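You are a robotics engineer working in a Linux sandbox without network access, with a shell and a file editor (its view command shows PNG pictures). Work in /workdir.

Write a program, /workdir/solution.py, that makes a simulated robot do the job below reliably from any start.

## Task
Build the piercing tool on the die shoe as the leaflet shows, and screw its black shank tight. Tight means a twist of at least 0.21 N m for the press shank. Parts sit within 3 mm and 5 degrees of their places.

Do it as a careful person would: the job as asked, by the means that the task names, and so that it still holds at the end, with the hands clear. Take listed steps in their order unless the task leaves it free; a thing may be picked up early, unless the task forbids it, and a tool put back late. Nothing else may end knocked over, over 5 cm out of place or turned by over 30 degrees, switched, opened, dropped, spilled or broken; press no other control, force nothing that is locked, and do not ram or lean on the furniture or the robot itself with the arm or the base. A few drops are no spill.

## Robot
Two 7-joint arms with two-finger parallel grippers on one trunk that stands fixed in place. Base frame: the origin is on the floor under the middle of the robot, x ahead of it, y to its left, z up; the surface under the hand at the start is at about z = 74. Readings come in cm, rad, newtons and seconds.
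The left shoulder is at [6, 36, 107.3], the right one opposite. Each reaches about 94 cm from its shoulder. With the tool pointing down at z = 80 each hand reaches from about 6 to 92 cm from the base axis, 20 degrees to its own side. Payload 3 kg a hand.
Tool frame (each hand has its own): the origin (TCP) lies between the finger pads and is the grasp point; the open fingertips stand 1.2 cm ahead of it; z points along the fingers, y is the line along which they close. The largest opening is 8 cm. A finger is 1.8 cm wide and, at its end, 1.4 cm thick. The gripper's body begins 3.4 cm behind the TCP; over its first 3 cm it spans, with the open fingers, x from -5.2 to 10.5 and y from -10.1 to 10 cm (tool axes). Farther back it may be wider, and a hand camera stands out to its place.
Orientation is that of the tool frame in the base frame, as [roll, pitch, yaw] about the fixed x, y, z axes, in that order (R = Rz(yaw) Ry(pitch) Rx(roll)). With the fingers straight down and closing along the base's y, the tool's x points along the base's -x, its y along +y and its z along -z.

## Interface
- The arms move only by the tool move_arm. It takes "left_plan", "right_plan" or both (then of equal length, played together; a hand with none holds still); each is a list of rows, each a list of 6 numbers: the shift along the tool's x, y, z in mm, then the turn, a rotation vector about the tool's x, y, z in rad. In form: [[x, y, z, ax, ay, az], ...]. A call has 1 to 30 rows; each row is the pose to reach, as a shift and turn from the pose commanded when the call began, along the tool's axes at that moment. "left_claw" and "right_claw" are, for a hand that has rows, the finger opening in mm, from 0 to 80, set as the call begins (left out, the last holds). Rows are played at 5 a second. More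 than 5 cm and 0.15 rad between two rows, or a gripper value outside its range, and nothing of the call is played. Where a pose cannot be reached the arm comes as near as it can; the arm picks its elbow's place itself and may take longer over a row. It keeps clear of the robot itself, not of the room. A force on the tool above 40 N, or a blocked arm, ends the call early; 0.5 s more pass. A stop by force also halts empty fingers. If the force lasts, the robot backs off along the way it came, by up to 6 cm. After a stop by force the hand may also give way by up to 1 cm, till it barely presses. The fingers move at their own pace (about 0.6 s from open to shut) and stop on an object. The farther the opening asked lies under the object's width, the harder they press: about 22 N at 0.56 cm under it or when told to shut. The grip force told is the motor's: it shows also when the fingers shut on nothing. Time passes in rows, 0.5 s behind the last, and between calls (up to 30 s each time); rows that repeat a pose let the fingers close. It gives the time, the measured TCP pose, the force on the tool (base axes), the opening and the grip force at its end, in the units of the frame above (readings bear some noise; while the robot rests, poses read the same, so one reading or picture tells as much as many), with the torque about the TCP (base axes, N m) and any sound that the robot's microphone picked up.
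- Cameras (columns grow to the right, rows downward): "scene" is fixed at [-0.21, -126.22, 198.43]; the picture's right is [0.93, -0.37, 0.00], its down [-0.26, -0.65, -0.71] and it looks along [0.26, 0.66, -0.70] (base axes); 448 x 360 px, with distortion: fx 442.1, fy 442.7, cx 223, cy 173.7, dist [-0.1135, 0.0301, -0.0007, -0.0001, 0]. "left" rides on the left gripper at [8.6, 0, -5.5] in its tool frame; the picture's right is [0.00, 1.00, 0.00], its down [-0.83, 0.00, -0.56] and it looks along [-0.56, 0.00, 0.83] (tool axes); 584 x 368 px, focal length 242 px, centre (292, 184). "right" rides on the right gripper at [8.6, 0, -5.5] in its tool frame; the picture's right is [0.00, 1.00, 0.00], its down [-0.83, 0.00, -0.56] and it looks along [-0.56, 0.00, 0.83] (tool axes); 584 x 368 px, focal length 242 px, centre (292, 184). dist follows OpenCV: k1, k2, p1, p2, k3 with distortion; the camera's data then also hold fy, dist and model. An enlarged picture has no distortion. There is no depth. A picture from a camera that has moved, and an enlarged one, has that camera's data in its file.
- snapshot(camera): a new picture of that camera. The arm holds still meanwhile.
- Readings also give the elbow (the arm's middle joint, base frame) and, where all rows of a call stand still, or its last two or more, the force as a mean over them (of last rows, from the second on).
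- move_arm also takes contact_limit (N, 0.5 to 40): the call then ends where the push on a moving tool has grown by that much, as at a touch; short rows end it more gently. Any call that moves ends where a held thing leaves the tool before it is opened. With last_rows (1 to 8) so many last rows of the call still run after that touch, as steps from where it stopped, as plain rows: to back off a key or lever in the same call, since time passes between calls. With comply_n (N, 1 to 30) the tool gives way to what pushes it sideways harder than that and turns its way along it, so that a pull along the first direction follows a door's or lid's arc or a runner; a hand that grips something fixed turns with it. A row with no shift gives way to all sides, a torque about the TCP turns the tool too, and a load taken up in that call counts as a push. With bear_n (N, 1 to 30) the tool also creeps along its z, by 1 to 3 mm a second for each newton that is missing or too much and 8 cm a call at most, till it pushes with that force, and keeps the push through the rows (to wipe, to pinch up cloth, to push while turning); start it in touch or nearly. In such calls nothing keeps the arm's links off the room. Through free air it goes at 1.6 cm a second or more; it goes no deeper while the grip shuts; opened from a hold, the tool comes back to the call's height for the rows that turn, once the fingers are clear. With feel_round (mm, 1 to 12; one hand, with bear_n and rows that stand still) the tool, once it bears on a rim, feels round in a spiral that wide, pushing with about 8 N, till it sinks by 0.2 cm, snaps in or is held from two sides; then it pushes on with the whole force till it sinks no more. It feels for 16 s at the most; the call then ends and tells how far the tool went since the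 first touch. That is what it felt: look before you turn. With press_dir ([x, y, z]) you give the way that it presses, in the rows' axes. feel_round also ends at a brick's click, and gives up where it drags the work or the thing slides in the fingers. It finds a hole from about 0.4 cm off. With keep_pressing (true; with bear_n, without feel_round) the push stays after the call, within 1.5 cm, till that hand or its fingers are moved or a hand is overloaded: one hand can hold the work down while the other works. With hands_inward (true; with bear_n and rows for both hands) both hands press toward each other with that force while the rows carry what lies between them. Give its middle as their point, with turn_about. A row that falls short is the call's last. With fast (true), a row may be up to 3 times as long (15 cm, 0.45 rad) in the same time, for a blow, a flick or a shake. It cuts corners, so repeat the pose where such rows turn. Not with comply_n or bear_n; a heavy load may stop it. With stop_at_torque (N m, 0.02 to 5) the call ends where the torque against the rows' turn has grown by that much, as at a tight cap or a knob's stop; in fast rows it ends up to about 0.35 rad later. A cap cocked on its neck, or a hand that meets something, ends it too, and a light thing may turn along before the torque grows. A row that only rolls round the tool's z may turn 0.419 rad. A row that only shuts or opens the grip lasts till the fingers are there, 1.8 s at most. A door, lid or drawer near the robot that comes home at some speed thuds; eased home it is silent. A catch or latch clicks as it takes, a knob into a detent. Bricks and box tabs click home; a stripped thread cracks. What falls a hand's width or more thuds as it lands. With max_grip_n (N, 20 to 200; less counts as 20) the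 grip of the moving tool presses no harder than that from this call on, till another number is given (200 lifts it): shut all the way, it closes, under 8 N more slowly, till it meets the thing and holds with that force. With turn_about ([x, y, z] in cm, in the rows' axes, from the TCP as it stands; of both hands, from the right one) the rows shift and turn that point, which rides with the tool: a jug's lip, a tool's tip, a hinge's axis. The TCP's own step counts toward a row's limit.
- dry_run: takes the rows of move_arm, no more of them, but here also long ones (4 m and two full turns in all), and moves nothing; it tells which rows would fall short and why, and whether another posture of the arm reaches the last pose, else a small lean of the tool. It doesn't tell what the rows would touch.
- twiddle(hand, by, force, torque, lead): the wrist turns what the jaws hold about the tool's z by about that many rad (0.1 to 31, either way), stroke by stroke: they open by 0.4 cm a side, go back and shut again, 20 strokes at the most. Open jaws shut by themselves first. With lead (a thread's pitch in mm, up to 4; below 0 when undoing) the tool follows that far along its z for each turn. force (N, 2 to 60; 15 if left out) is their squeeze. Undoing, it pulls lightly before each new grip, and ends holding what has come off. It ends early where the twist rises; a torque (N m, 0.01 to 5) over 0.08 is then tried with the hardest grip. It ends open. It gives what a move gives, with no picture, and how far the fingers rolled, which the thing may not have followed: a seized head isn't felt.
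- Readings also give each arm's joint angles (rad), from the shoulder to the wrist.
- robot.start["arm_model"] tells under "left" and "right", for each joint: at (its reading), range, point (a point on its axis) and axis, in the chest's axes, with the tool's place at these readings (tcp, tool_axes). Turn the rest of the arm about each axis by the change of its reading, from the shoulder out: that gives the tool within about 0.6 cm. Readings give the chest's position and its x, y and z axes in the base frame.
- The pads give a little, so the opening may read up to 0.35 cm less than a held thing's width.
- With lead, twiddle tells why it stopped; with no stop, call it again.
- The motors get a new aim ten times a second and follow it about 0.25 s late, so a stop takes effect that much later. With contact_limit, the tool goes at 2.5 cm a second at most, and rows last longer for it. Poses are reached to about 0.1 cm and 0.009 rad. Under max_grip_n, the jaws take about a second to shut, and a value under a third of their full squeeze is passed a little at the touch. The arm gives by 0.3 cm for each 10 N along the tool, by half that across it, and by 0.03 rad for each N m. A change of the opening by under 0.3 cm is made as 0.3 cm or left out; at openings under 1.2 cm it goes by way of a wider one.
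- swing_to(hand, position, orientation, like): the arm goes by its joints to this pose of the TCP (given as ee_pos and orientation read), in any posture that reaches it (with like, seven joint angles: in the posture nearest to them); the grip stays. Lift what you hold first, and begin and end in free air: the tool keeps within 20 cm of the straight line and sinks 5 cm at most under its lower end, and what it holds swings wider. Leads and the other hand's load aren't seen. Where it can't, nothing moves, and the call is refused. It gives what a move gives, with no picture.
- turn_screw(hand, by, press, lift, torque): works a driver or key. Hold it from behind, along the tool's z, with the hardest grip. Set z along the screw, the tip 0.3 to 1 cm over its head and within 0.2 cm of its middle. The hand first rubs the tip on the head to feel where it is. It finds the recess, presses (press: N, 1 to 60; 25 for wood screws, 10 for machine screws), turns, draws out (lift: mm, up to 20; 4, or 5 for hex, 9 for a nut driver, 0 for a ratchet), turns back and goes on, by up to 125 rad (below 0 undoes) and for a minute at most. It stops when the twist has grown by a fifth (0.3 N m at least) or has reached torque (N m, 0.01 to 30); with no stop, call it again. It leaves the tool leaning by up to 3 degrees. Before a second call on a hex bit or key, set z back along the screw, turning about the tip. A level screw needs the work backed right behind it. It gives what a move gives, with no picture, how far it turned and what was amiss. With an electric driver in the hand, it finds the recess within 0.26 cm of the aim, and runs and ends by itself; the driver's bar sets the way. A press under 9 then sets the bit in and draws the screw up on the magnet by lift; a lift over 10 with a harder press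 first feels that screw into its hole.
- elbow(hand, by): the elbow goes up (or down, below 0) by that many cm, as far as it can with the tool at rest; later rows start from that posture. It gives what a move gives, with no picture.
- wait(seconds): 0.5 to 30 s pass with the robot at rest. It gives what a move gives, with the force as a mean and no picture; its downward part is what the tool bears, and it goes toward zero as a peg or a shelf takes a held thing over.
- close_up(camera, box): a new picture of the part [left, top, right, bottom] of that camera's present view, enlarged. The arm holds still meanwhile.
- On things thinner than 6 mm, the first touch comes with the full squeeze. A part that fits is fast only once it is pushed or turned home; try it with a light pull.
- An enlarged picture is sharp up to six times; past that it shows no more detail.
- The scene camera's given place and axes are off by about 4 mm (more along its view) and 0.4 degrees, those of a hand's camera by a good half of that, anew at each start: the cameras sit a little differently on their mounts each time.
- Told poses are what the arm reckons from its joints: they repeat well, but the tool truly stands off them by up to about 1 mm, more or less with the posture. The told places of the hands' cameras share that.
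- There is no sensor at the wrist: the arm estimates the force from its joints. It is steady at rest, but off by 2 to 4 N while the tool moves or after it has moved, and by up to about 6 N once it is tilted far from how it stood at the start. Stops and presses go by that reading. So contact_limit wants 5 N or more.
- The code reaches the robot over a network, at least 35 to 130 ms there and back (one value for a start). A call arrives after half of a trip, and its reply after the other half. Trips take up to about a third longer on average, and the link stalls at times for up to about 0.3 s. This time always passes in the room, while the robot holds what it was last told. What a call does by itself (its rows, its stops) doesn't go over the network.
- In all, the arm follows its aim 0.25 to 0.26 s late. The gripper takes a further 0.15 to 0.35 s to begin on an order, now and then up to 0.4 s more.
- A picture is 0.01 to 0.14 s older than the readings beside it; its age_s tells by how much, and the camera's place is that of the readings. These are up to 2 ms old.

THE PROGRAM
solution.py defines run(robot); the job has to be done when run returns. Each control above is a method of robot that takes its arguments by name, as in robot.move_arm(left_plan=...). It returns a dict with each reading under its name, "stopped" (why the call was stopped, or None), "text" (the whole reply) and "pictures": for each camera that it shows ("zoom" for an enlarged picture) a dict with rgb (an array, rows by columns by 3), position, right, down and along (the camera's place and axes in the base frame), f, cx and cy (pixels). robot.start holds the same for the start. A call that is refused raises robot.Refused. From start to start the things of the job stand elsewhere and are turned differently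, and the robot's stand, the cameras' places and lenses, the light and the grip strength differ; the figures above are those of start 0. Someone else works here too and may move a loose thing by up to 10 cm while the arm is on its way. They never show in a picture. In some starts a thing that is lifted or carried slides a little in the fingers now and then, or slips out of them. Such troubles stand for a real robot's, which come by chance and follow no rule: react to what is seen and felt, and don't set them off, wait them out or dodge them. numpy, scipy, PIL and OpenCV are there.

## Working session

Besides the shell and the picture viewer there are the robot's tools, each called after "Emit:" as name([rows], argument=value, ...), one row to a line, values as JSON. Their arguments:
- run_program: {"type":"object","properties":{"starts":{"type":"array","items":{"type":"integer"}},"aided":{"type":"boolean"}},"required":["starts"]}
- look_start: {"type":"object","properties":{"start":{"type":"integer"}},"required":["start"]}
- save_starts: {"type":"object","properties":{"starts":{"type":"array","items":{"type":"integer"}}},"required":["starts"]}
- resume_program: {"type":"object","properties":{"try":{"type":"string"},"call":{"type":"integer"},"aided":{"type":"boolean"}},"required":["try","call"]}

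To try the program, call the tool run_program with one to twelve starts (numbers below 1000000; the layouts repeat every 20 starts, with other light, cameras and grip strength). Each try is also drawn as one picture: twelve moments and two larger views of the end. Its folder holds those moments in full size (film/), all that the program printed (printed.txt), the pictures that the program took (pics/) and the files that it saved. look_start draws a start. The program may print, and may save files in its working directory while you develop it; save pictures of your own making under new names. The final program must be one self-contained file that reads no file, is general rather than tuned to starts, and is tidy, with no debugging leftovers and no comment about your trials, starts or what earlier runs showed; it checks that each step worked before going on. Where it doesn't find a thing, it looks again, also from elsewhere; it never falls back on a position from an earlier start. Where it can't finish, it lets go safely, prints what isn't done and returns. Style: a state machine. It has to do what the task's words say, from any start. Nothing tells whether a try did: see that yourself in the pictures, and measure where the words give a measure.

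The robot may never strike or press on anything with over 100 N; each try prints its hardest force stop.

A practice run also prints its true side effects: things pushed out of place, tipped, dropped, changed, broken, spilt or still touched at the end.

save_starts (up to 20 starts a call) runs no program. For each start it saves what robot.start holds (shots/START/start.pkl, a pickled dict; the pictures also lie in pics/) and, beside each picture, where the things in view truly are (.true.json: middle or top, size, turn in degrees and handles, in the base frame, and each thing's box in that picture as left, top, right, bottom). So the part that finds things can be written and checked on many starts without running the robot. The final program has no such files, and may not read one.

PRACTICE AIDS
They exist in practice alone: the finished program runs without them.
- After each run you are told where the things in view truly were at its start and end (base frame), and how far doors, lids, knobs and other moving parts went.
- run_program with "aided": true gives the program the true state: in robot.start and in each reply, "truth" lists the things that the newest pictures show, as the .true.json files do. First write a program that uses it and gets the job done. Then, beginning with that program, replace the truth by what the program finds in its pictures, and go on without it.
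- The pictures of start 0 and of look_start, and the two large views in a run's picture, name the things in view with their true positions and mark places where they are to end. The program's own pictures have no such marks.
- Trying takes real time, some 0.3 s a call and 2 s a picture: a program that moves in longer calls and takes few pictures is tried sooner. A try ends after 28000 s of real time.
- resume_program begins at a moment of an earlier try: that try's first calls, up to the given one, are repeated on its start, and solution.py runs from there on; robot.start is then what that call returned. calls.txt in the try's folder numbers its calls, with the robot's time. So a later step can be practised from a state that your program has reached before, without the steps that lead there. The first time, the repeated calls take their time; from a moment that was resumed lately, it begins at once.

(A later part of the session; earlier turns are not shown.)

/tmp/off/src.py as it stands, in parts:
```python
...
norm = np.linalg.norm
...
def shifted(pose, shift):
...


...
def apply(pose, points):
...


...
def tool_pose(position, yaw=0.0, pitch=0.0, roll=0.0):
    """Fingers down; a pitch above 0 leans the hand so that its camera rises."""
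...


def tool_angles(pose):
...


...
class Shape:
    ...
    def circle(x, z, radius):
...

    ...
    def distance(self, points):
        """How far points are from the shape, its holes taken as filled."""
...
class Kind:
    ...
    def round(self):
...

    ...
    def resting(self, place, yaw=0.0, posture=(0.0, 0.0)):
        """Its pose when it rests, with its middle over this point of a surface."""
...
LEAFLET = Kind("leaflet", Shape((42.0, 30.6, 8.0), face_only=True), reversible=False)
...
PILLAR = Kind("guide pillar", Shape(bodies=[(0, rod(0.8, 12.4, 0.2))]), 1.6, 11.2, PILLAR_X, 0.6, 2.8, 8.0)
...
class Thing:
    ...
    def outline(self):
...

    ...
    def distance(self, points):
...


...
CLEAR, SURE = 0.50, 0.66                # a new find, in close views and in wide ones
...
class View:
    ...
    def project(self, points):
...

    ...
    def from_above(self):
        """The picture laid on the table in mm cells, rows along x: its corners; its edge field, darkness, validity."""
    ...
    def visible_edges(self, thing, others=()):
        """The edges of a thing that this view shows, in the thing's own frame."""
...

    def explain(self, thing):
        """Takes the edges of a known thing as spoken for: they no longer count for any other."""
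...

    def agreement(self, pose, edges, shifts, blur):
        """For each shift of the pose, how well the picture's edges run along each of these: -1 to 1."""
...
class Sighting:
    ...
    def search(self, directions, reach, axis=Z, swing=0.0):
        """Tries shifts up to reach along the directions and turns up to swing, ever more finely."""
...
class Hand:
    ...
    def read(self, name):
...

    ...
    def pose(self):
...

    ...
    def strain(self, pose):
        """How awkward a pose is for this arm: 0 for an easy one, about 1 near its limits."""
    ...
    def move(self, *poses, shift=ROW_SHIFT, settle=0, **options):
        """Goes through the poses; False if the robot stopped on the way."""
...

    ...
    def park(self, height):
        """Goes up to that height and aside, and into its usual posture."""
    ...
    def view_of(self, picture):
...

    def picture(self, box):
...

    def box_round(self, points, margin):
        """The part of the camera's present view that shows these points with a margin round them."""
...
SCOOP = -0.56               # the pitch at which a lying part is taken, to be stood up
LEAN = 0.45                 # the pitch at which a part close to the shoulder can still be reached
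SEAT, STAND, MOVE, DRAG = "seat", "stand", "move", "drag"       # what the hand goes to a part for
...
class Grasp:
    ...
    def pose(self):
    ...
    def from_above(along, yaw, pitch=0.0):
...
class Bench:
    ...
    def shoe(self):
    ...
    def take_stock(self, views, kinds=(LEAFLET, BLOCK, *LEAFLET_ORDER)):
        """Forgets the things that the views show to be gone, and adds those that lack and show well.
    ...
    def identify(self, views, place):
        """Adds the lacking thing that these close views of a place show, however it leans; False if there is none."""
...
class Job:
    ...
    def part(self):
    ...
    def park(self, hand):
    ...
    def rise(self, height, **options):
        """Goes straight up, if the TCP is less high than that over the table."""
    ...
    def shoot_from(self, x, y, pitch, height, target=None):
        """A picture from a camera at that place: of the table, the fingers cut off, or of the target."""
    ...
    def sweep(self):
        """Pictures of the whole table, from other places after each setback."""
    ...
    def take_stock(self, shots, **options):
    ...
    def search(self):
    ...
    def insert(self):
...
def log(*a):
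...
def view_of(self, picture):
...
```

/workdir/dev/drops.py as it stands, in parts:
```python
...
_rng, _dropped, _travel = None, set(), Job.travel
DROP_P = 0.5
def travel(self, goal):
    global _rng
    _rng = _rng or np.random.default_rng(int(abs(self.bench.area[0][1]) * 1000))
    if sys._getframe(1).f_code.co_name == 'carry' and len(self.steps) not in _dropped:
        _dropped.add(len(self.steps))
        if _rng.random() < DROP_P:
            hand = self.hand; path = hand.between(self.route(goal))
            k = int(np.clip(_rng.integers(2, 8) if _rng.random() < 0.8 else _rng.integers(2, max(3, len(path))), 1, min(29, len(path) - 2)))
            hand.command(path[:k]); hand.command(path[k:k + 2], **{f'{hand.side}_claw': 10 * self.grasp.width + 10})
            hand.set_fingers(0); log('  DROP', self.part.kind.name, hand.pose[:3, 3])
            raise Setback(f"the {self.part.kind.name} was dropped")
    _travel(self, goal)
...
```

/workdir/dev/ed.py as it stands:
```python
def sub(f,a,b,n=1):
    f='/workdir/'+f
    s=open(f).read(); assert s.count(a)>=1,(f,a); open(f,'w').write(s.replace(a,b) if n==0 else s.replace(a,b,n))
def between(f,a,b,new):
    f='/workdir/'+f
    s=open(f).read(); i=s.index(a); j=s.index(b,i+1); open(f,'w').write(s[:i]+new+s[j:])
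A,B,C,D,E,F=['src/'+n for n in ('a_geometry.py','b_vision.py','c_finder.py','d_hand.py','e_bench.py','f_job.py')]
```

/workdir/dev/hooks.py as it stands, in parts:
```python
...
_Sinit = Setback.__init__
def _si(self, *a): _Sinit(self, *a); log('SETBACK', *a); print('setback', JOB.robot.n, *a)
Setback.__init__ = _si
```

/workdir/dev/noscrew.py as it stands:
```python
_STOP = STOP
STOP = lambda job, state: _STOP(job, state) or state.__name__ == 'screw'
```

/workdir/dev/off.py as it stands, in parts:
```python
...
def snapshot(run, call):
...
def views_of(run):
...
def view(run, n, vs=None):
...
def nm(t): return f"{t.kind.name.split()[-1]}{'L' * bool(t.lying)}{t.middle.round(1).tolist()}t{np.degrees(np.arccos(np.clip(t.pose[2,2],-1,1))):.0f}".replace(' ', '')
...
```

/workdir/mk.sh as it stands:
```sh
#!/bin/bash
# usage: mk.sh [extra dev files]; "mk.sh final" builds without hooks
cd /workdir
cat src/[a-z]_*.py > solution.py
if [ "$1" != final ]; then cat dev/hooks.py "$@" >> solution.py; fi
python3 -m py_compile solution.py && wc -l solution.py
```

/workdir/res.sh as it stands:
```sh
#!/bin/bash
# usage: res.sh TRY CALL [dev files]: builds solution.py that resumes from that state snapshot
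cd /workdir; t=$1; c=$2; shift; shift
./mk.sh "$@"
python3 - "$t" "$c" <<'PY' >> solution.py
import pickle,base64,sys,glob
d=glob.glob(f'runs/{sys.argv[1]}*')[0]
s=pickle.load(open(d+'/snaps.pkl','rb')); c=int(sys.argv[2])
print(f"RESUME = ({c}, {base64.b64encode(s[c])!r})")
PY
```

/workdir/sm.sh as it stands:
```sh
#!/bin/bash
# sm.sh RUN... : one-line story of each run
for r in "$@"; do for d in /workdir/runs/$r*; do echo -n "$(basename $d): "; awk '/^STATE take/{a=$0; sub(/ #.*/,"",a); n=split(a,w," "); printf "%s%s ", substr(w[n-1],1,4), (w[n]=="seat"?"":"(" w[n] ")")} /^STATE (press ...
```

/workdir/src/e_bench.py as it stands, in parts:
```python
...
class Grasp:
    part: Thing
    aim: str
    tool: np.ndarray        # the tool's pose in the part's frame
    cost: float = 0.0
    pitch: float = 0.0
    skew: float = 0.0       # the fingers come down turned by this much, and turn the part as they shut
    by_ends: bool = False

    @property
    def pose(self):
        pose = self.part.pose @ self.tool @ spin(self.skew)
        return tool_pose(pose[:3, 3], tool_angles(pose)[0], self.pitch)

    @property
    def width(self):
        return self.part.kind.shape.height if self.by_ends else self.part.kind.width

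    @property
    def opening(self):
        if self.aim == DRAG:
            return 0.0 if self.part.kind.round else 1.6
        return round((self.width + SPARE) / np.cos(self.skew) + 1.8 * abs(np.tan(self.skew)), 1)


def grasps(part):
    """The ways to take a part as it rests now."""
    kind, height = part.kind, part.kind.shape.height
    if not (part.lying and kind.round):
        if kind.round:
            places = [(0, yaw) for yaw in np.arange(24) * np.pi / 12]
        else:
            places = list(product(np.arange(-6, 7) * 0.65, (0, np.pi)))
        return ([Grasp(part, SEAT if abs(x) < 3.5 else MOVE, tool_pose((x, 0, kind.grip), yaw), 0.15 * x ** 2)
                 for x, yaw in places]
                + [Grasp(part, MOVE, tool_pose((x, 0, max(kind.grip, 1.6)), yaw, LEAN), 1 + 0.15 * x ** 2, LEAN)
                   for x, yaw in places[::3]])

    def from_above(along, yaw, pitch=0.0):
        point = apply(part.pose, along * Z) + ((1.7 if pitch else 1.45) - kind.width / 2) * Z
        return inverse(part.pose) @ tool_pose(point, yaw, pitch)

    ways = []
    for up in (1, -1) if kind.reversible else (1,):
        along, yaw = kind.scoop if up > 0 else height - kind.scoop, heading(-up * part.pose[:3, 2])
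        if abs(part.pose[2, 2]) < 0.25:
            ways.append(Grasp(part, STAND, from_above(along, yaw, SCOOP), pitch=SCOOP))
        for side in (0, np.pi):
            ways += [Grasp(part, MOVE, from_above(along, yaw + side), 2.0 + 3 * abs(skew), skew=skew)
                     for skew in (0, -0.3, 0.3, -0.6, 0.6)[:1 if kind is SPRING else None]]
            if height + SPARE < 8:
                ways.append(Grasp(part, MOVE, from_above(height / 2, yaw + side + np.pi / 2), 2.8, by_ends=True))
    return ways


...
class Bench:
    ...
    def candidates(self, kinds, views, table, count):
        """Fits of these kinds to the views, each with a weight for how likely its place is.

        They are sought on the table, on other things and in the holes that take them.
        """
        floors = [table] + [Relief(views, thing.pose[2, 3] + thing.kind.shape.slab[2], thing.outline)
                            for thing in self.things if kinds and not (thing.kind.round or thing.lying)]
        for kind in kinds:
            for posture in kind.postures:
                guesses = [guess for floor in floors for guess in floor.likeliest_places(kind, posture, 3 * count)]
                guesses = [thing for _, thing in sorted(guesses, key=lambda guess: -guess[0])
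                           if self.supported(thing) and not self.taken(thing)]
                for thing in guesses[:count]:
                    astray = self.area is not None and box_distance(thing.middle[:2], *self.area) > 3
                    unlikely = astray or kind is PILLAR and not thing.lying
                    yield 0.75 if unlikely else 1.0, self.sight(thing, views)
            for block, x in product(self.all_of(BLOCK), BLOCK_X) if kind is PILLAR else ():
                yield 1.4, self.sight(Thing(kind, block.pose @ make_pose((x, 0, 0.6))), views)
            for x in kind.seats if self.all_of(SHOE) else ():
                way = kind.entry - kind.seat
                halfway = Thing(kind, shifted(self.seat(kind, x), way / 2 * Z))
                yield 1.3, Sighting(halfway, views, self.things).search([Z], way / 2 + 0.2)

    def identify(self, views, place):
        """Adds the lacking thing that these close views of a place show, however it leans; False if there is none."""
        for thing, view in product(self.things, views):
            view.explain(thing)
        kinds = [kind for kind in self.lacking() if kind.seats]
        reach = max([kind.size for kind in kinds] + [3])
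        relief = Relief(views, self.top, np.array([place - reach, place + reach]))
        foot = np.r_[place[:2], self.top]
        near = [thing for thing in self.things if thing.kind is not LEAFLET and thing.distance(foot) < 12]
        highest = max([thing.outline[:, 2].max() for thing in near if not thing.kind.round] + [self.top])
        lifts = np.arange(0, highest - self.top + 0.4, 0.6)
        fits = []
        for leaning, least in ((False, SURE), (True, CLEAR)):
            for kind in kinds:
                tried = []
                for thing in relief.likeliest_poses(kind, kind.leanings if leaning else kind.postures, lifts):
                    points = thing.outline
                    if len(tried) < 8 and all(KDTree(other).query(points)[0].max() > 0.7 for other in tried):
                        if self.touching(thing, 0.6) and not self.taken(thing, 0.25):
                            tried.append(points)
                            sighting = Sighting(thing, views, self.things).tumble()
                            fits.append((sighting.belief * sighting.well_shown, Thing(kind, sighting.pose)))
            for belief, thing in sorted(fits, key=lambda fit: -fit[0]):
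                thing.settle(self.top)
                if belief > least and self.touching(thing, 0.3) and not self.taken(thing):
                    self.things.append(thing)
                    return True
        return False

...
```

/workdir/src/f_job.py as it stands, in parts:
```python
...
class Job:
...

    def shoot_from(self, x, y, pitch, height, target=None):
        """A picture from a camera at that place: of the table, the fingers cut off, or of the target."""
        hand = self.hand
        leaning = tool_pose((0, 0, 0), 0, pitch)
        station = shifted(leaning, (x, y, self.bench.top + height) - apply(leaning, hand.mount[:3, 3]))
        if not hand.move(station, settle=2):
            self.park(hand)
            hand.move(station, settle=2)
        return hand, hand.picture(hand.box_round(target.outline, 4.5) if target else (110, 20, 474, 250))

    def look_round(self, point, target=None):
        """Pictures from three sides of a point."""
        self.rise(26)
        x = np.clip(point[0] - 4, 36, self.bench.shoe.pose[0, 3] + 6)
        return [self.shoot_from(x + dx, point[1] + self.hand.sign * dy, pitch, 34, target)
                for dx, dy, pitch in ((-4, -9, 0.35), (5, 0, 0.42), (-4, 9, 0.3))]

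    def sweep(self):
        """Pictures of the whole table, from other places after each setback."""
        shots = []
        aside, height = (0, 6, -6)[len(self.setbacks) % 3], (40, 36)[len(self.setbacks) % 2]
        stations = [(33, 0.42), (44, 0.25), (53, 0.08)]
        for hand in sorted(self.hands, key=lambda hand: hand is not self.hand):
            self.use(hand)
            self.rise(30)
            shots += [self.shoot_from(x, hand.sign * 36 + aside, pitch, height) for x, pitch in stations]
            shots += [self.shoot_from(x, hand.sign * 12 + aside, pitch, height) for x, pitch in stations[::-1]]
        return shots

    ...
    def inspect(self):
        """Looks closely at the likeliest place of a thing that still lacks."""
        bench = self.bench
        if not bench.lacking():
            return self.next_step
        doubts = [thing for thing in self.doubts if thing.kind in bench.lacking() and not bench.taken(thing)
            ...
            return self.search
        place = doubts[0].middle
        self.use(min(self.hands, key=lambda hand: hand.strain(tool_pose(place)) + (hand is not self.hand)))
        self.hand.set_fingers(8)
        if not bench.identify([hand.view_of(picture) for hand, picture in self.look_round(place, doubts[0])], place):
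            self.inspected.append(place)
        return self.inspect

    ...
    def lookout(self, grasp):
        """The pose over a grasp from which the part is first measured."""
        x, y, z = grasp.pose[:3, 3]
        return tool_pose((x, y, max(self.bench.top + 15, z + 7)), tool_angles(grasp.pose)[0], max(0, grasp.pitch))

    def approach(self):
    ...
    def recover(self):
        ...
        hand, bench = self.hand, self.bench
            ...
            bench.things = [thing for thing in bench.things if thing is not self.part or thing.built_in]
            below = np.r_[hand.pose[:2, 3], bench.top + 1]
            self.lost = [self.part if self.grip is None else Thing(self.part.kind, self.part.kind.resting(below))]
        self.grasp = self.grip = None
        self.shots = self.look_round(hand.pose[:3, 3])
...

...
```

View /workdir/pics/m.png

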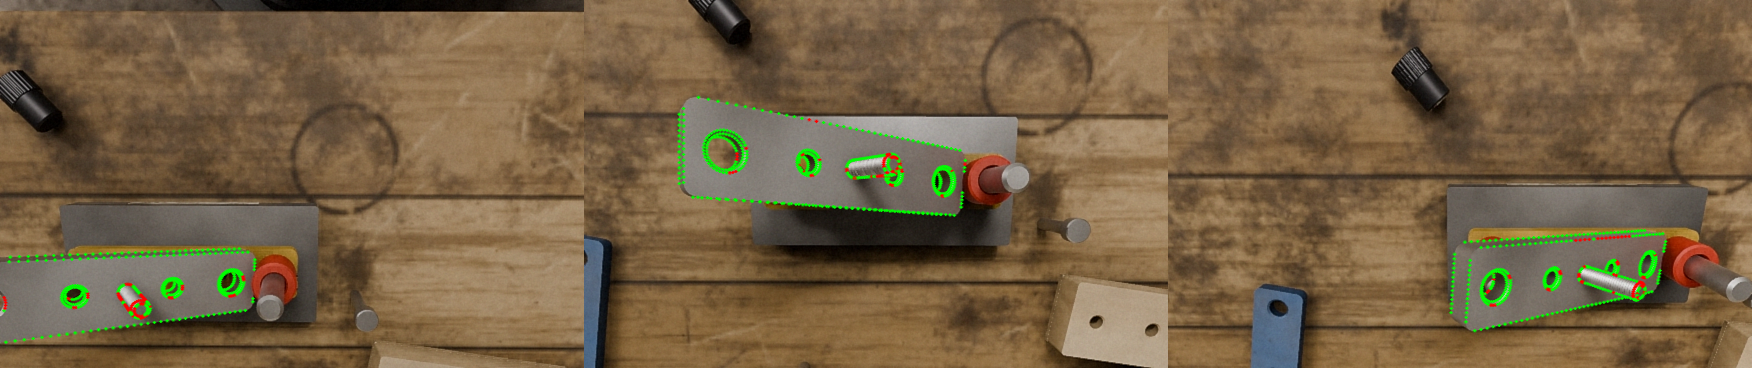

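```bash
cd /workdir && cat > t9.py <<'EOF'
# survey regression: things found from the wide views against the bench at the first step
import sys,re,time; sys.path.insert(0,'/workdir/dev')
from off import *
tot=np.zeros(4)
for d in sorted(sum([glob.glob(f'/workdir/runs/{a}*') for a in sys.argv[1:]],[])):
    run=os.path.basename(d); L=open(d+'/log.txt').read()
    c=int(re.search(r'STATE find_parts +#(\d+)',L)[1]); c2=int(re.search(r'STATE approach .*#(\d+)',L)[1])
    j=snapshot(run,c); b=j.bench; ref=snapshot(run,c2).bench.things
    vo=views_of(run); vs=[view(run,p['n'],vo) for _,p in j.shots]
    t0=time.time(); doubts=b.take_stock(vs); dt=time.time()-t0
    ok=lambda t:any(r.kind is t.kind and norm(r.middle-t.middle)<1.2 for r in ref)
    false=[nm(t) for t in b.things if not ok(t)]
    miss=[r for r in ref if not any(t.kind is r.kind and norm(r.middle-t.middle)<1.2 for t in b.things)]
    ranks=[next((i for i,t in enumerate(doubts) if norm(t.middle-r.middle)<3),99) for r in miss]
    tot+=[len(false),len(miss),sum(ranks),dt]
    print(run,'false',false,'miss',[(r.kind.name.split()[-1],k) for r,k in zip(miss,ranks)],flush=True)
print(tot)
EOF
python3 t9.py 037 038 > /tmp/base.txt 2>&1 &
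sleep 5; cat > /tmp/e7.py <<'EOF'
import sys; sys.path.insert(0,'/workdir/dev')
from ed import *
between(B,'''    def explain(self, thing):''','''    def agreement(''','''    def explain(self, thing):
        """Takes the edges that show of a known thing as spoken for: they no longer count for any other."""
        edges = self.visible_edges(thing)
        if edges.size:
            shows = self.agreement(thing.pose, edges, np.zeros((1, 3)), 1.5)[0] > 0.2
            for pixel in self.project(apply(thing.pose, edges[0, shows])).round().astype(int).tolist():
                cv2.circle(self.unexplained, pixel, 3, 0, -1)

''')
EOF
python3 /tmp/e7.py; python3 t9.py 037 038 > /tmp/new.txt 2>&1; wait; cat /tmp/base.txt /tmp/new.txt
```

```text
037_start50 false [] miss [('punch', 0), ('punch', 1), ('shank', 2)]
037_start51 false [] miss [('punch', 0), ('punch', 1), ('shank', 2)]
037_start53 false [] miss [('punch', 0), ('shank', 1), ('punch', 2)]
037_start54 false [] miss [('shank', 0), ('punch', 1), ('punch', 2)]
037_start55 false [] miss [('pillar', 0), ('shank', 1), ('punch', 2)]
037_start59 false [] miss [('pillar', 0), ('punch', 1), ('shank', 2)]
038_start64 false [] miss [('shank', 0)]
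038_start66 false [] miss [('shank', 0), ('punch', 1)]
038_start67 false [] miss [('punch', 0), ('punch', 1), ('shank', 2)]
038_start68 false [] miss [('punch', 0), ('shank', 1)]
038_start71 false [] miss [('punch', 0), ('shank', 1), ('punch', 2)]
038_start73 false [] miss [('punch', 0), ('shank', 1), ('punch', 2)]
038_start75 false [] miss [('punch', 0), ('shank', 1), ('pillar', 2)]
038_start79 false [] miss [('pillar', 0), ('punch', 1), ('shank', 2)]
[  0.    38.    35.   392.97]
037_start50 false [] miss [('punch', 0), ('punch', 1), ('shank', 2)]
037_start51 false [] miss [('punch', 0), ('punch', 1), ('shank', 2)]
037_start53 false [] miss [('punch', 0), ('shank', 1), ('punch', 2)]
037_start54 false [] miss [('shank', 0), ('punch', 1), ('punch', 2)]
037_start55 false [] miss [('shank', 0), ('punch', 1)]
037_start59 false [] miss [('pillar', 0), ('punch', 1), ('shank', 2)]
038_start64 false [] miss [('shank', 0)]
038_start66 false [] miss [('shank', 0), ('punch', 1)]
038_start67 false [] miss [('punch', 0), ('punch', 1), ('shank', 2)]
038_start68 false [] miss [('punch', 0), ('shank', 1)]
038_start71 false [] miss [('punch', 0), ('shank', 1), ('punch', 2)]
038_start73 false [] miss [('punch', 0), ('shank', 1), ('punch', 2)]
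038_start75 false [] miss [('punch', 0), ('shank', 2), ('pillar', 1)]
038_start79 false [] miss [('pillar', 0), ('punch', 1), ('shank', 2)]
[  0.    37.    33.   384.35]
```

```bash
cd /workdir && cat > /tmp/e8.py <<'EOF'
import sys; sys.path.insert(0,'/workdir/dev')
from ed import *
sub(E,'''    pitch: float = 0.0
    skew''','''    skew''')
sub(E,'''        return tool_pose(pose[:3, 3], tool_angles(pose)[0], self.pitch)
''','''        return tool_pose(pose[:3, 3], *tool_angles(pose)[:2])
''')
between(E,'''        return ([Grasp(part, SEAT if''','''    def from_above(along''','''        ways = [Grasp(part, SEAT if abs(x) < 3.5 else MOVE, tool_pose((x, 0, kind.grip), yaw), 0.15 * x ** 2)
                for x, yaw in places]
        ways += [Grasp(part, MOVE, tool_pose((x, 0, max(kind.grip, 1.6)), yaw, LEAN), 1 + 0.15 * x ** 2)
                 for x, yaw in places[::3]]
        for grasp in ways:      # the fingers close along a level line, however the part leans
            grasp.cost += 4 * abs((part.pose @ grasp.tool)[2, 1])
        return ways

''')
sub(E,'''from_above(along, yaw, SCOOP), pitch=SCOOP))''','''from_above(along, yaw, SCOOP)))''')
sub(F,'''        x, y, z = grasp.pose[:3, 3]
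        return tool_pose((x, y, max(self.bench.top + 15, z + 7)), tool_angles(grasp.pose)[0], max(0, grasp.pitch))
''','''        (x, y, z), (yaw, pitch, _) = grasp.pose[:3, 3], tool_angles(grasp.pose)
        return tool_pose((x, y, max(self.bench.top + 15, z + 7)), yaw, max(0, pitch))
''')
between(E,'''        near = [thing for thing in self.things if thing.kind is not LEAFLET and thing.distance(foot)''','''            for kind in kinds:
                tried''','''        near = [thing for thing in self.things if thing.kind is not LEAFLET and thing.distance(foot) < 12]
        fits = []
        for leaning, least in ((False, SURE), (True, CLEAR)):
            tops = [thing.outline[:, 2].max() for thing in near if not (leaning and thing.kind is PILLAR)]
            lifts = np.arange(0, max(tops + [self.top]) - self.top + 0.4, 0.6)
''')
sub(F,'''            below = np.r_[hand.pose[:2, 3], bench.top + 1]
            self.lost = [self.part if self.grip is None else Thing(self.part.kind, self.part.kind.resting(below))]
''','''            self.lost = [self.part if self.grip is None else Thing(self.part.kind, hand.pose @ self.grip)]
''')
between(F,'''    def shoot_from(self''','''    def sweep(self)''','''    def shoot_from(self, x, y, pitch, height, target=None):
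        """A picture from a camera at that place: of the table, the fingers cut off, or of the target's points."""
        hand = self.hand
        leaning = tool_pose((0, 0, 0), 0, pitch)
        station = shifted(leaning, (x, y, self.bench.top + height) - apply(leaning, hand.mount[:3, 3]))
        if not hand.move(station, settle=2):
            self.park(hand)
            hand.move(station, settle=2)
        return hand, hand.picture((110, 20, 474, 250) if target is None else hand.box_round(target, 4.5))

    def look_round(self, point, target=None):
        """Pictures from three sides of a point, from farther off the higher it is."""
        self.rise(26)
        extra = np.clip(0.5 * (point[2] - self.bench.top - 3), 0, 6)
        x = np.clip(point[0] - 4 + 0.7 * extra, 36, self.bench.shoe.pose[0, 3] + 6)
        return [self.shoot_from(x + dx, point[1] + self.hand.sign * dy, pitch, 34 + extra, target)
                for dx, dy, pitch in ((-4, -9, 0.35), (5, 0, 0.42), (-4, 9, 0.3))]

''')
sub(F,'''        place = doubts[0].middle
''','''        place, outline = doubts[0].middle, doubts[0].outline
        below = outline - (outline[:, 2].min() - bench.top) * Z
''')
sub(F,'''        if not bench.identify([hand.view_of(picture) for hand, picture in self.look_round(place, doubts[0])], place):
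''','''        shots = self.look_round(place, np.r_[outline, below])
        if not bench.identify([hand.view_of(picture) for hand, picture in shots], place):
''')
sub(F,'''hand.strain(tool_pose(place)) + (hand is not self.hand)))''','''hand.strain(tool_pose(place)) + (hand is not self.hand)))''')
EOF
python3 /tmp/e8.py; grep -n "\.pitch\|pitch=" src/*.py; ./res.sh 038_start73 330
```

```text
src/a_geometry.py:33:def turn(yaw=0.0, pitch=0.0, roll=0.0):
src/a_geometry.py:70:def tool_pose(position, yaw=0.0, pitch=0.0, roll=0.0):
src/e_bench.py:51:    def from_above(along, yaw, pitch=0.0):
1941 solution.py
```

Emit:
resume_program(try="038_start73", call=330)

```text
start 73: the program ran to its end; ended at 979 s after 174 calls; force stops 0; side effects: none; picture: runs/039_start73/film.png
truly, at the start (base frame, cm): guide pillar middle [70.5, 22.2, 80.8], turned -98.0 degrees; die button middle [44.7, 28.4, 75.2], turned -89.0 degrees; bronze pillar collar middle [70.2, -0.5, 74.8], turned -35.0 degrees; red rubber spring middle [42.0, 8.2, 75.5], turned -110.0 degrees; piercing punch middle [60.4, 4.2, 77.1], turned 136.0 degrees; guide pillar middle [69.8, 17.5, 80.8], turned -98.0 degrees; die button middle [51.7, 14.8, 75.2], turned 78.0 degrees; bronze pillar collar middle [44.9, 0.2, 74.8], turned -118.0 degrees; red rubber spring middle [48.6, 20.9, 75.5], turned 63.0 degrees; piercing punch middle [73.9, -17.1, 77.1], turned -79.0 degrees; yellow stripper plate middle [43.8, -41.6, 74.5], turned 58.0 degrees; punch plate middle [54.0, -35.0, 76.6], turned -90.0 degrees; blue top plate middle [70.2, -37.6, 74.6], turned 169.0 degrees; press shank middle [44.1, -22.4, 75.4], turned 41.0 degrees; die shoe middle [57.0, -10.0, 75.4], turned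 -90.0 degrees; pillar block middle [69.5, 15.1, 75.7], turned -98.0 degrees
truly, at the end (base frame, cm): guide pillar middle [57.0, -3.0, 80.8], turned -29.0 degrees; bronze pillar collar middle [57.0, -17.0, 77.6], turned 134.0 degrees; piercing punch middle [57.0, -7.2, 81.7], turned 105.0 degrees; guide pillar middle [56.9, -17.0, 80.8], turned -31.0 degrees; die button middle [57.1, -7.2, 76.8], turned 0.0 degrees; red rubber spring middle [56.9, -17.1, 80.9], turned -45.0 degrees; piercing punch middle [56.9, -12.8, 81.7], turned -80.0 degrees; yellow stripper plate middle [57.0, -10.0, 78.9], turned 90.0 degrees; punch plate middle [56.9, -10.0, 85.0], turned -91.0 degrees; blue top plate middle [57.0, -10.0, 85.5], turned -91.0 degrees; press shank middle [56.9, -10.0, 88.1], turned 19.0 degrees
```

```bash
cd /workdir && ./sm.sh 039; sed -i 's/_rng.integers(2, 8) if _rng.random() < 0.8/_rng.integers(2, 12) if _rng.random() < 0.8/; s/^DROP_P = 0.5/DROP_P = 0.4/' dev/drops.py && sed -i "s/int(abs(self.bench.area\[0\]\[1\]) \* 1000)/int(abs(self.bench.area[0][1]) * 100000)/" dev/drops.py && sed -i "s/; print('setback', JOB.robot.n, \*a)//" dev/hooks.py && ./mk.sh dev/noscrew.py dev/drops.py
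```

```text
039_start73: i i i plat punc punc plat shan(move) shan(stand) shan <finish> 
1960 solution.py
```

Emit:
run_program(starts=[80,81,82,83,85,89])

```text
start 80: the program ran to its end; ended at 743 s after 413 calls; force stops 0; side effects: none; picture: runs/040_start80/film.png
truly, at the start (base frame, cm): guide pillar middle [45.6, 15.7, 80.8], turned -124.0 degrees; die button middle [23.7, 17.6, 75.2], turned 143.0 degrees; bronze pillar collar middle [25.9, -16.8, 74.8], turned 118.0 degrees; red rubber spring middle [55.8, 16.8, 75.5], turned 99.0 degrees; piercing punch middle [31.0, -6.5, 77.1], turned -14.0 degrees; guide pillar middle [42.9, 11.7, 80.8], turned -124.0 degrees; die button middle [60.0, 2.1, 75.2], turned -27.0 degrees; bronze pillar collar middle [37.4, 29.7, 74.8], turned -125.0 degrees; red rubber spring middle [26.9, 7.6, 75.5], turned -51.0 degrees; piercing punch middle [52.1, 27.1, 77.1], turned 173.0 degrees; yellow stripper plate middle [56.0, -10.5, 74.5], turned 107.0 degrees; punch plate middle [35.8, -40.0, 76.6], turned -71.0 degrees; blue top plate middle [54.7, -43.8, 74.6], turned 174.0 degrees; press shank middle [31.4, -18.2, 75.4], turned -101.0 degrees; die shoe middle [42.0, -15.0, 75.4], turned -90.0 degrees; leaflet middle [75.9, -7.1, 87.3], turned -87.0 degrees
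truly, at the end (base frame, cm): guide pillar middle [45.6, 15.7, 80.8], turned -124.0 degrees; die button middle [42.0, -12.2, 76.8], turned 22.0 degrees; bronze pillar collar middle [25.9, -16.8, 74.8], turned 118.0 degrees; red rubber spring middle [55.8, 16.8, 75.5], turned 99.0 degrees; piercing punch middle [31.0, -6.5, 77.1], turned -14.0 degrees; guide pillar middle [42.9, 11.7, 80.8], turned -124.0 degrees; die button middle [51.0, -33.2, 76.2], turned 161.0 degrees; bronze pillar collar middle [37.4, 29.7, 74.8], turned -125.0 degrees; red rubber spring middle [26.9, 7.6, 75.5], turned -51.0 degrees; piercing punch middle [52.1, 27.1, 77.1], turned 173.0 degrees; yellow stripper plate middle [47.8, -34.8, 74.5], turned 0.0 degrees; punch plate middle [35.8, -40.0, 76.6], turned -71.0 degrees; blue top plate middle [54.7, -43.8, 74.6], turned 174.0 degrees; press shank middle [31.4, -18.2, 75.4], turned -101.0 degrees; pillar block middle [41.5, 9.7, 75.7], turned -124.0 degrees; die shoe middle [42.0, -15.0, 75.4], turned -90.0 degrees

start 81: the program ran to its end; ended at 1142 s after 665 calls; force stops 0; side effects: die shank is still touched; picture: runs/040_start81/film.png
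truly, at the start (base frame, cm): guide pillar middle [59.1, 38.6, 80.8], turned -95.0 degrees; die button middle [38.6, 9.1, 75.2], turned 3.0 degrees; bronze pillar collar middle [42.6, 22.7, 74.8], turned -50.0 degrees; red rubber spring middle [67.9, 29.7, 75.5], turned -161.0 degrees; piercing punch middle [42.2, 33.9, 77.1], turned -88.0 degrees; guide pillar middle [58.6, 33.8, 80.8], turned -95.0 degrees; die button middle [34.1, 11.6, 75.2], turned 19.0 degrees; bronze pillar collar middle [32.3, 21.4, 74.8], turned -89.0 degrees; red rubber spring middle [34.5, 30.4, 75.5], turned 134.0 degrees; piercing punch middle [40.5, 44.7, 77.1], turned 66.0 degrees; yellow stripper plate middle [33.9, -14.7, 74.5], turned 70.0 degrees; punch plate middle [44.0, -23.0, 76.6], turned -94.0 degrees; blue top plate middle [58.6, -30.9, 74.6], turned -148.0 degrees; press shank middle [57.1, -10.1, 75.4], turned -59.0 degrees; die shoe middle [47.0, 5.0, 75.4], turned -90.0 degrees; pillar block middle [58.4, 31.4, 75.7], turned -95.0 degrees
truly, at the end (base frame, cm): guide pillar middle [47.0, -2.0, 80.8], turned -70.0 degrees; die button middle [47.0, 2.2, 76.8], turned -40.0 degrees; bronze pillar collar middle [47.0, -2.0, 77.6], turned -139.0 degrees; red rubber spring middle [47.0, 12.0, 80.9], turned -147.0 degrees; piercing punch middle [47.0, 2.2, 81.7], turned 4.0 degrees; guide pillar middle [47.0, 12.0, 80.8], turned -30.0 degrees; bronze pillar collar middle [47.0, 12.0, 77.6], turned 167.0 degrees; red rubber spring middle [47.0, -2.0, 80.9], turned 30.0 degrees; piercing punch middle [47.0, 7.8, 81.7], turned 21.0 degrees; yellow stripper plate middle [47.0, 5.0, 78.9], turned 90.0 degrees; punch plate middle [47.0, 4.9, 85.0], turned -90.0 degrees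; blue top plate middle [46.9, 5.0, 85.5], turned -90.0 degrees; press shank middle [47.0, 4.9, 88.7], turned -45.0 degrees; die shoe middle [47.0, 5.0, 75.4], turned -90.0 degrees; pillar block middle [58.4, 31.4, 75.7], turned -95.0 degrees; leaflet middle [79.7, 4.2, 87.3], turned -83.0 degrees

start 82: the program ran to its end; ended at 1592 s after 841 calls; force stops 0; side effects: none; picture: runs/040_start82/film.png
truly, at the start (base frame, cm): guide pillar middle [61.1, 32.0, 80.8], turned -88.0 degrees; die button middle [34.2, 28.4, 75.2], turned 28.0 degrees; bronze pillar collar middle [36.1, 5.0, 74.8], turned -49.0 degrees; red rubber spring middle [49.1, 19.4, 75.5], turned -140.0 degrees; piercing punch middle [58.3, 5.0, 77.1], turned -117.0 degrees; guide pillar middle [61.2, 27.2, 80.8], turned -88.0 degrees; die button middle [47.4, 33.9, 75.2], turned -85.0 degrees; bronze pillar collar middle [54.3, 34.6, 74.8], turned -83.0 degrees; red rubber spring middle [46.2, 27.8, 75.5], turned -129.0 degrees; piercing punch middle [40.0, 20.8, 77.1], turned -164.0 degrees; yellow stripper plate middle [34.1, -26.1, 74.5], turned 104.0 degrees; punch plate middle [44.6, -22.0, 76.6], turned -77.0 degrees; blue top plate middle [52.5, -25.0, 74.6], turned -90.0 degrees; press shank middle [60.5, -30.5, 75.4], turned 58.0 degrees; die shoe middle [47.0, 0.0, 75.4], turned -90.0 degrees; pillar block middle [61.3, 24.8, 75.7], turned -88.0 degrees
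truly, at the end (base frame, cm): guide pillar middle [47.0, -7.0, 80.8], turned -67.0 degrees; bronze pillar collar middle [47.0, -7.0, 77.6], turned 9.0 degrees; red rubber spring middle [47.0, 6.9, 80.9], turned -75.0 degrees; piercing punch middle [47.0, 2.8, 81.7], turned 163.0 degrees; guide pillar middle [47.0, 7.0, 80.8], turned -30.0 degrees; die button middle [47.0, -2.8, 76.9], turned -69.0 degrees; bronze pillar collar middle [47.0, 7.0, 77.6], turned -68.0 degrees; red rubber spring middle [47.1, -7.0, 80.9], turned -154.0 degrees; piercing punch middle [44.7, 12.6, 76.3], turned 155.0 degrees; yellow stripper plate middle [47.0, 0.0, 78.9], turned 90.0 degrees; punch plate middle [47.0, 0.0, 85.0], turned -90.0 degrees; blue top plate middle [52.5, -25.0, 74.6], turned -90.0 degrees; press shank middle [60.5, -30.5, 75.4], turned 58.0 degrees; die shoe middle [47.0, 0.0, 75.4], turned -90.0 degrees; pillar block middle [61.3, 24.8, 75.7], turned -88.0 degrees; leaflet middle [76.9, 2.6, 87.3], turned -91.0 degrees

start 83: the program ran to its end; ended at 1787 s after 974 calls; force stops 0; side effects: die punch1 is still touched; picture: runs/040_start83/film.png
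truly, at the start (base frame, cm): guide pillar middle [56.7, 32.6, 80.8], turned -100.0 degrees; bronze pillar collar middle [54.1, 1.8, 74.8], turned 149.0 degrees; red rubber spring middle [31.5, 6.2, 75.5], turned -45.0 degrees; piercing punch middle [47.7, 10.6, 77.1], turned 60.0 degrees; guide pillar middle [55.9, 27.9, 80.8], turned -100.0 degrees; die button middle [30.4, -1.9, 75.2], turned 127.0 degrees; bronze pillar collar middle [36.6, 25.6, 74.8], turned -15.0 degrees; red rubber spring middle [30.2, 13.4, 75.5], turned 94.0 degrees; piercing punch middle [39.6, 12.5, 77.1], turned 115.0 degrees; yellow stripper plate middle [29.5, -26.8, 74.5], turned -90.0 degrees; punch plate middle [45.2, -41.8, 76.6], turned 122.0 degrees; blue top plate middle [57.4, -23.3, 74.6], turned 11.0 degrees; press shank middle [42.8, -21.3, 75.4], turned 80.0 degrees; pillar block middle [55.5, 25.5, 75.7], turned -100.0 degrees; die shoe middle [42.0, -5.0, 75.4], turned -90.0 degrees; leaflet middle [72.6, 6.1, 87.3], turned -91.0 degrees
truly, at the end (base frame, cm): guide pillar middle [42.0, 2.0, 80.8], turned -45.0 degrees; bronze pillar collar middle [42.0, 2.0, 77.6], turned 14.0 degrees; red rubber spring middle [42.0, -12.0, 80.9], turned -165.0 degrees; piercing punch middle [42.0, -2.2, 81.7], turned 43.0 degrees; guide pillar middle [42.0, -12.0, 80.8], turned -177.0 degrees; bronze pillar collar middle [42.0, -12.0, 77.6], turned 76.0 degrees; red rubber spring middle [42.0, 2.0, 80.9], turned -14.0 degrees; piercing punch middle [42.1, -2.3, 89.5], turned 48.0 degrees; yellow stripper plate middle [42.0, -5.0, 78.9], turned -90.0 degrees; punch plate middle [42.0, -5.0, 85.0], turned 90.0 degrees; blue top plate middle [57.4, -23.3, 74.6], turned 11.0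 degrees; press shank middle [34.6, 21.9, 75.4], turned 103.0 degrees; die shoe middle [42.0, -5.0, 75.4], turned -90.0 degrees; leaflet middle [72.6, 6.1, 87.3], turned -91.0 degrees; pillar block middle [55.5, 25.5, 75.7], turned -100.0 degrees

start 85: the program ran to its end; ended at 2230 s after 1177 calls; force stops 0; side effects: none; picture: runs/040_start85/film.png
truly, at the start (base frame, cm): guide pillar middle [62.8, 30.0, 80.8], turned -92.0 degrees; die button middle [60.5, 40.5, 75.2], turned 143.0 degrees; bronze pillar collar middle [77.1, 27.3, 74.8], turned 156.0 degrees; red rubber spring middle [44.2, 38.2, 75.5], turned 172.0 degrees; piercing punch middle [36.6, 22.0, 77.1], turned -61.0 degrees; guide pillar middle [62.6, 25.2, 80.8], turned -92.0 degrees; die button middle [43.2, -2.8, 75.2], turned -5.0 degrees; bronze pillar collar middle [53.9, 17.7, 74.8], turned -162.0 degrees; red rubber spring middle [53.1, 10.7, 75.5], turned 78.0 degrees; piercing punch middle [47.7, 13.1, 77.1], turned -164.0 degrees; yellow stripper plate middle [38.6, -28.9, 74.5], turned 74.0 degrees; punch plate middle [48.2, -29.8, 76.6], turned -98.0 degrees; blue top plate middle [63.0, -29.2, 74.6], turned 131.0 degrees; press shank middle [42.2, -12.8, 75.4], turned -143.0 degrees; leaflet middle [85.1, -11.8, 87.3], turned -82.0 degrees; die shoe middle [52.0, -5.0, 75.4], turned -90.0 degrees
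truly, at the end (base frame, cm): guide pillar middle [52.0, -12.0, 80.8], turned -131.0 degrees; die button middle [52.0, -2.2, 76.8], turned -166.0 degrees; bronze pillar collar middle [52.0, 2.0, 77.6], turned -160.0 degrees; red rubber spring middle [52.0, 2.0, 80.9], turned -143.0 degrees; piercing punch middle [52.0, -2.2, 81.7], turned -90.0 degrees; guide pillar middle [52.0, 2.0, 80.8], turned -30.0 degrees; bronze pillar collar middle [52.0, -12.0, 77.6], turned -11.0 degrees; red rubber spring middle [52.0, -12.0, 80.9], turned 137.0 degrees; piercing punch middle [57.5, -11.2, 77.0], turned 70.0 degrees; yellow stripper plate middle [52.0, -5.0, 78.9], turned 90.0 degrees; punch plate middle [52.1, -5.0, 85.0], turned -90.0 degrees; blue top plate middle [63.0, -29.2, 74.6], turned 131.0 degrees; press shank middle [34.9, -7.0, 75.4], turned 163.0 degrees; die shoe middle [52.0, -5.0, 75.4], turned -90.0 degrees

start 89: the program ran to its end; ended at 499 s after 308 calls; force stops 0; side effects: die stripper is still touched; picture: runs/040_start89/film.png
truly, at the start (base frame, cm): guide pillar middle [65.8, 27.2, 80.8], turned -81.0 degrees; die button middle [70.4, 1.1, 75.2], turned 80.0 degrees; bronze pillar collar middle [77.1, 4.7, 74.8], turned -131.0 degrees; red rubber spring middle [75.2, 17.7, 75.5], turned -164.0 degrees; piercing punch middle [80.4, 36.8, 77.1], turned 41.0 degrees; guide pillar middle [66.6, 22.5, 80.8], turned -81.0 degrees; die button middle [52.2, 5.2, 75.2], turned 80.0 degrees; bronze pillar collar middle [57.2, 17.3, 74.8], turned 177.0 degrees; red rubber spring middle [48.4, 18.3, 75.5], turned -94.0 degrees; piercing punch middle [49.5, 34.7, 77.1], turned 74.0 degrees; yellow stripper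 plate middle [51.0, -15.7, 74.5], turned 107.0 degrees; punch plate middle [55.8, -41.1, 76.6], turned 118.0 degrees; blue top plate middle [73.0, -31.8, 74.6], turned 126.0 degrees; press shank middle [54.0, -28.5, 75.4], turned -179.0 degrees; pillar block middle [67.0, 20.1, 75.7], turned -81.0 degrees; die shoe middle [62.0, -5.0, 75.4], turned -90.0 degrees
truly, at the end (base frame, cm): guide pillar middle [65.8, 27.2, 80.8], turned -81.0 degrees; die button middle [62.0, -7.8, 76.8], turned 115.0 degrees; bronze pillar collar middle [77.1, 4.7, 74.8], turned -131.0 degrees; red rubber spring middle [75.2, 17.7, 75.5], turned -164.0 degrees; piercing punch middle [80.4, 36.8, 77.1], turned 41.0 degrees; guide pillar middle [66.6, 22.5, 80.8], turned -81.0 degrees; die button middle [62.0, -2.2, 76.8], turned 166.0 degrees; bronze pillar collar middle [57.2, 17.3, 74.8], turned 177.0 degrees; red rubber spring middle [48.4, 18.3, 75.5], turned -94.0 degrees; piercing punch middle [49.5, 34.7, 77.1], turned 74.0 degrees; yellow stripper plate middle [50.9, -15.7, 87.0], turned 107.0 degrees; punch plate middle [55.8, -41.1, 76.6], turned 118.0 degrees; blue top plate middle [73.0, -31.8, 74.6], turned 126.0 degrees; press shank middle [54.0, -28.5, 75.4], turned -179.0 degrees; die shoe middle [62.0, -5.0, 75.4], turned -90.0 degrees; pillar block middle [67.0, 20.1, 75.7], turned -81.0 degrees
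refused row 1 steps farther than a row can; nothing moved
```

```bash
cd /workdir && ls && wc -l src/*.py && ./sm.sh 040
```

```text
__pycache__
dev
f.sh
fits.py
fs.py
grips.pkl
lay.py
lg.sh
mk.sh
pics
res.sh
runs
shots
sm.sh
solution.py
src
src_ctx5
src_ctx6
start0
t.py
t2.py
t3.py
t4.py
t5.py
t6.py
t7.py
t8.py
t9.py
zs.py
  340 src/a_geometry.py
  244 src/b_vision.py
   99 src/c_finder.py
  194 src/d_hand.py
  320 src/e_bench.py
  611 src/f_job.py
 1808 total
040_start80: i i i i butt [die button was dropped #98] i i butt <press> plat(move) [die button is not where it was #168] i i plat(move) [die button is not where it was #206] i i plat(move) [die button is not where it was #244] i i plat(move) [die button is not where it was #282] i i s i i plat(move) [die button is not where it was #358] i i i i plat(move) [die button is not where it was #412] 
040_start81: i i butt <press> butt <press> pill pill [guide pillar was dropped #163] i i <drag> [guide pillar is not where it was #190] i i pill(stand) pill coll coll plat spri spri [red spring was dropped #340] i i spri(stand) spri [punch plate is not where it was #399] i plat [piercing punch is not where it was #436] i i i punc punc(move) [piercing punch is not where it was #485] i i punc(move) [piercing punch slipped out #512] i i i punc(stand) punc plat [blue top plate was dropped #588] i i i plat shan(stand) shan 
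040_start82: i i i butt <press> butt <press> pill pill [guide pillar was dropped #179] i i pill(move) pill(stand) pill coll [bronze collar was dropped #262] i coll coll plat spri spri [red spring was dropped #367] i i spri plat [punch plate was dropped #421] i <drag> plat punc [piercing punch was dropped #474] i i i punc <drag> [piercing punch is not where it was #529] i i i i i i <drag> [piercing punch is not where it was #590] i i i <drag> [piercing punch is not where it was #630] i i i i i i i i <drag> [piercing punch is not where it was #709] i i i <drag> [piercing punch is not where it was #750] i i i i <drag> [piercing punch is not where it was #801] i i i <drag> [piercing punch is not where it was #840] 
040_start83: i i i i butt [die button was dropped #98] i i butt <press> butt(move) butt(stand) butt [die button was dropped #194] i butt <press> shan(move) pill [guide pillar was dropped #264] i i i i i pill pill(move) pill(stand) pill coll [bronze collar was dropped #389] i i i i i i i i i i s i i coll coll(move) coll(stand) coll [bronze collar was dropped #570] i coll plat spri [red spring was dropped #636] i i spri <back_off> spri(stand) spri plat [punch plate was dropped #733] i plat punc [piercing punch was dropped #777] i i i i i i i i i s i i punc(move) punc(stand) punc <back_off> punc <back_off> <back_off> <back_off> 
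040_start85: i i i butt <press> butt [die button was dropped #123] i butt [die button is not where it was #137] i butt <press> pill pill [guide pillar was dropped #211] i i pill(move) pill(stand) [guide pillar slipped out #258] i i [guide pillar is not where it was #289] i i i [guide pillar is not where it was #329] i i [guide pillar is not where it was #349] i i pill(stand) pill coll coll plat spri spri plat [punch plate slipped out #521] i plat punc punc [piercing punch was dropped #584] i i i i i i i i s i i i i i i i i i s i i i i i i i i i s i i i i i i i i s i i i i i i i i s i i i i i i i i i i i i i s 
040_start89: i i i i butt [die button slipped out #105] i butt [die button was dropped #127] i i butt <press> butt i butt <press> plat(move) [SETBACK there is no room to put the yellow stripper plate down #260] [SETBACK there is no room to put the yellow stripper plate down #268] [SETBACK there is no room to put the yellow stripper plate down #276] [SETBACK there is no room to put the yellow stripper plate down #284] [SETBACK there is no room to put the yellow stripper plate down #292] [SETBACK there is no room to put the yellow stripper plate down #300] [SETBACK there is no room to put the yellow stripper plate down #308] 
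```

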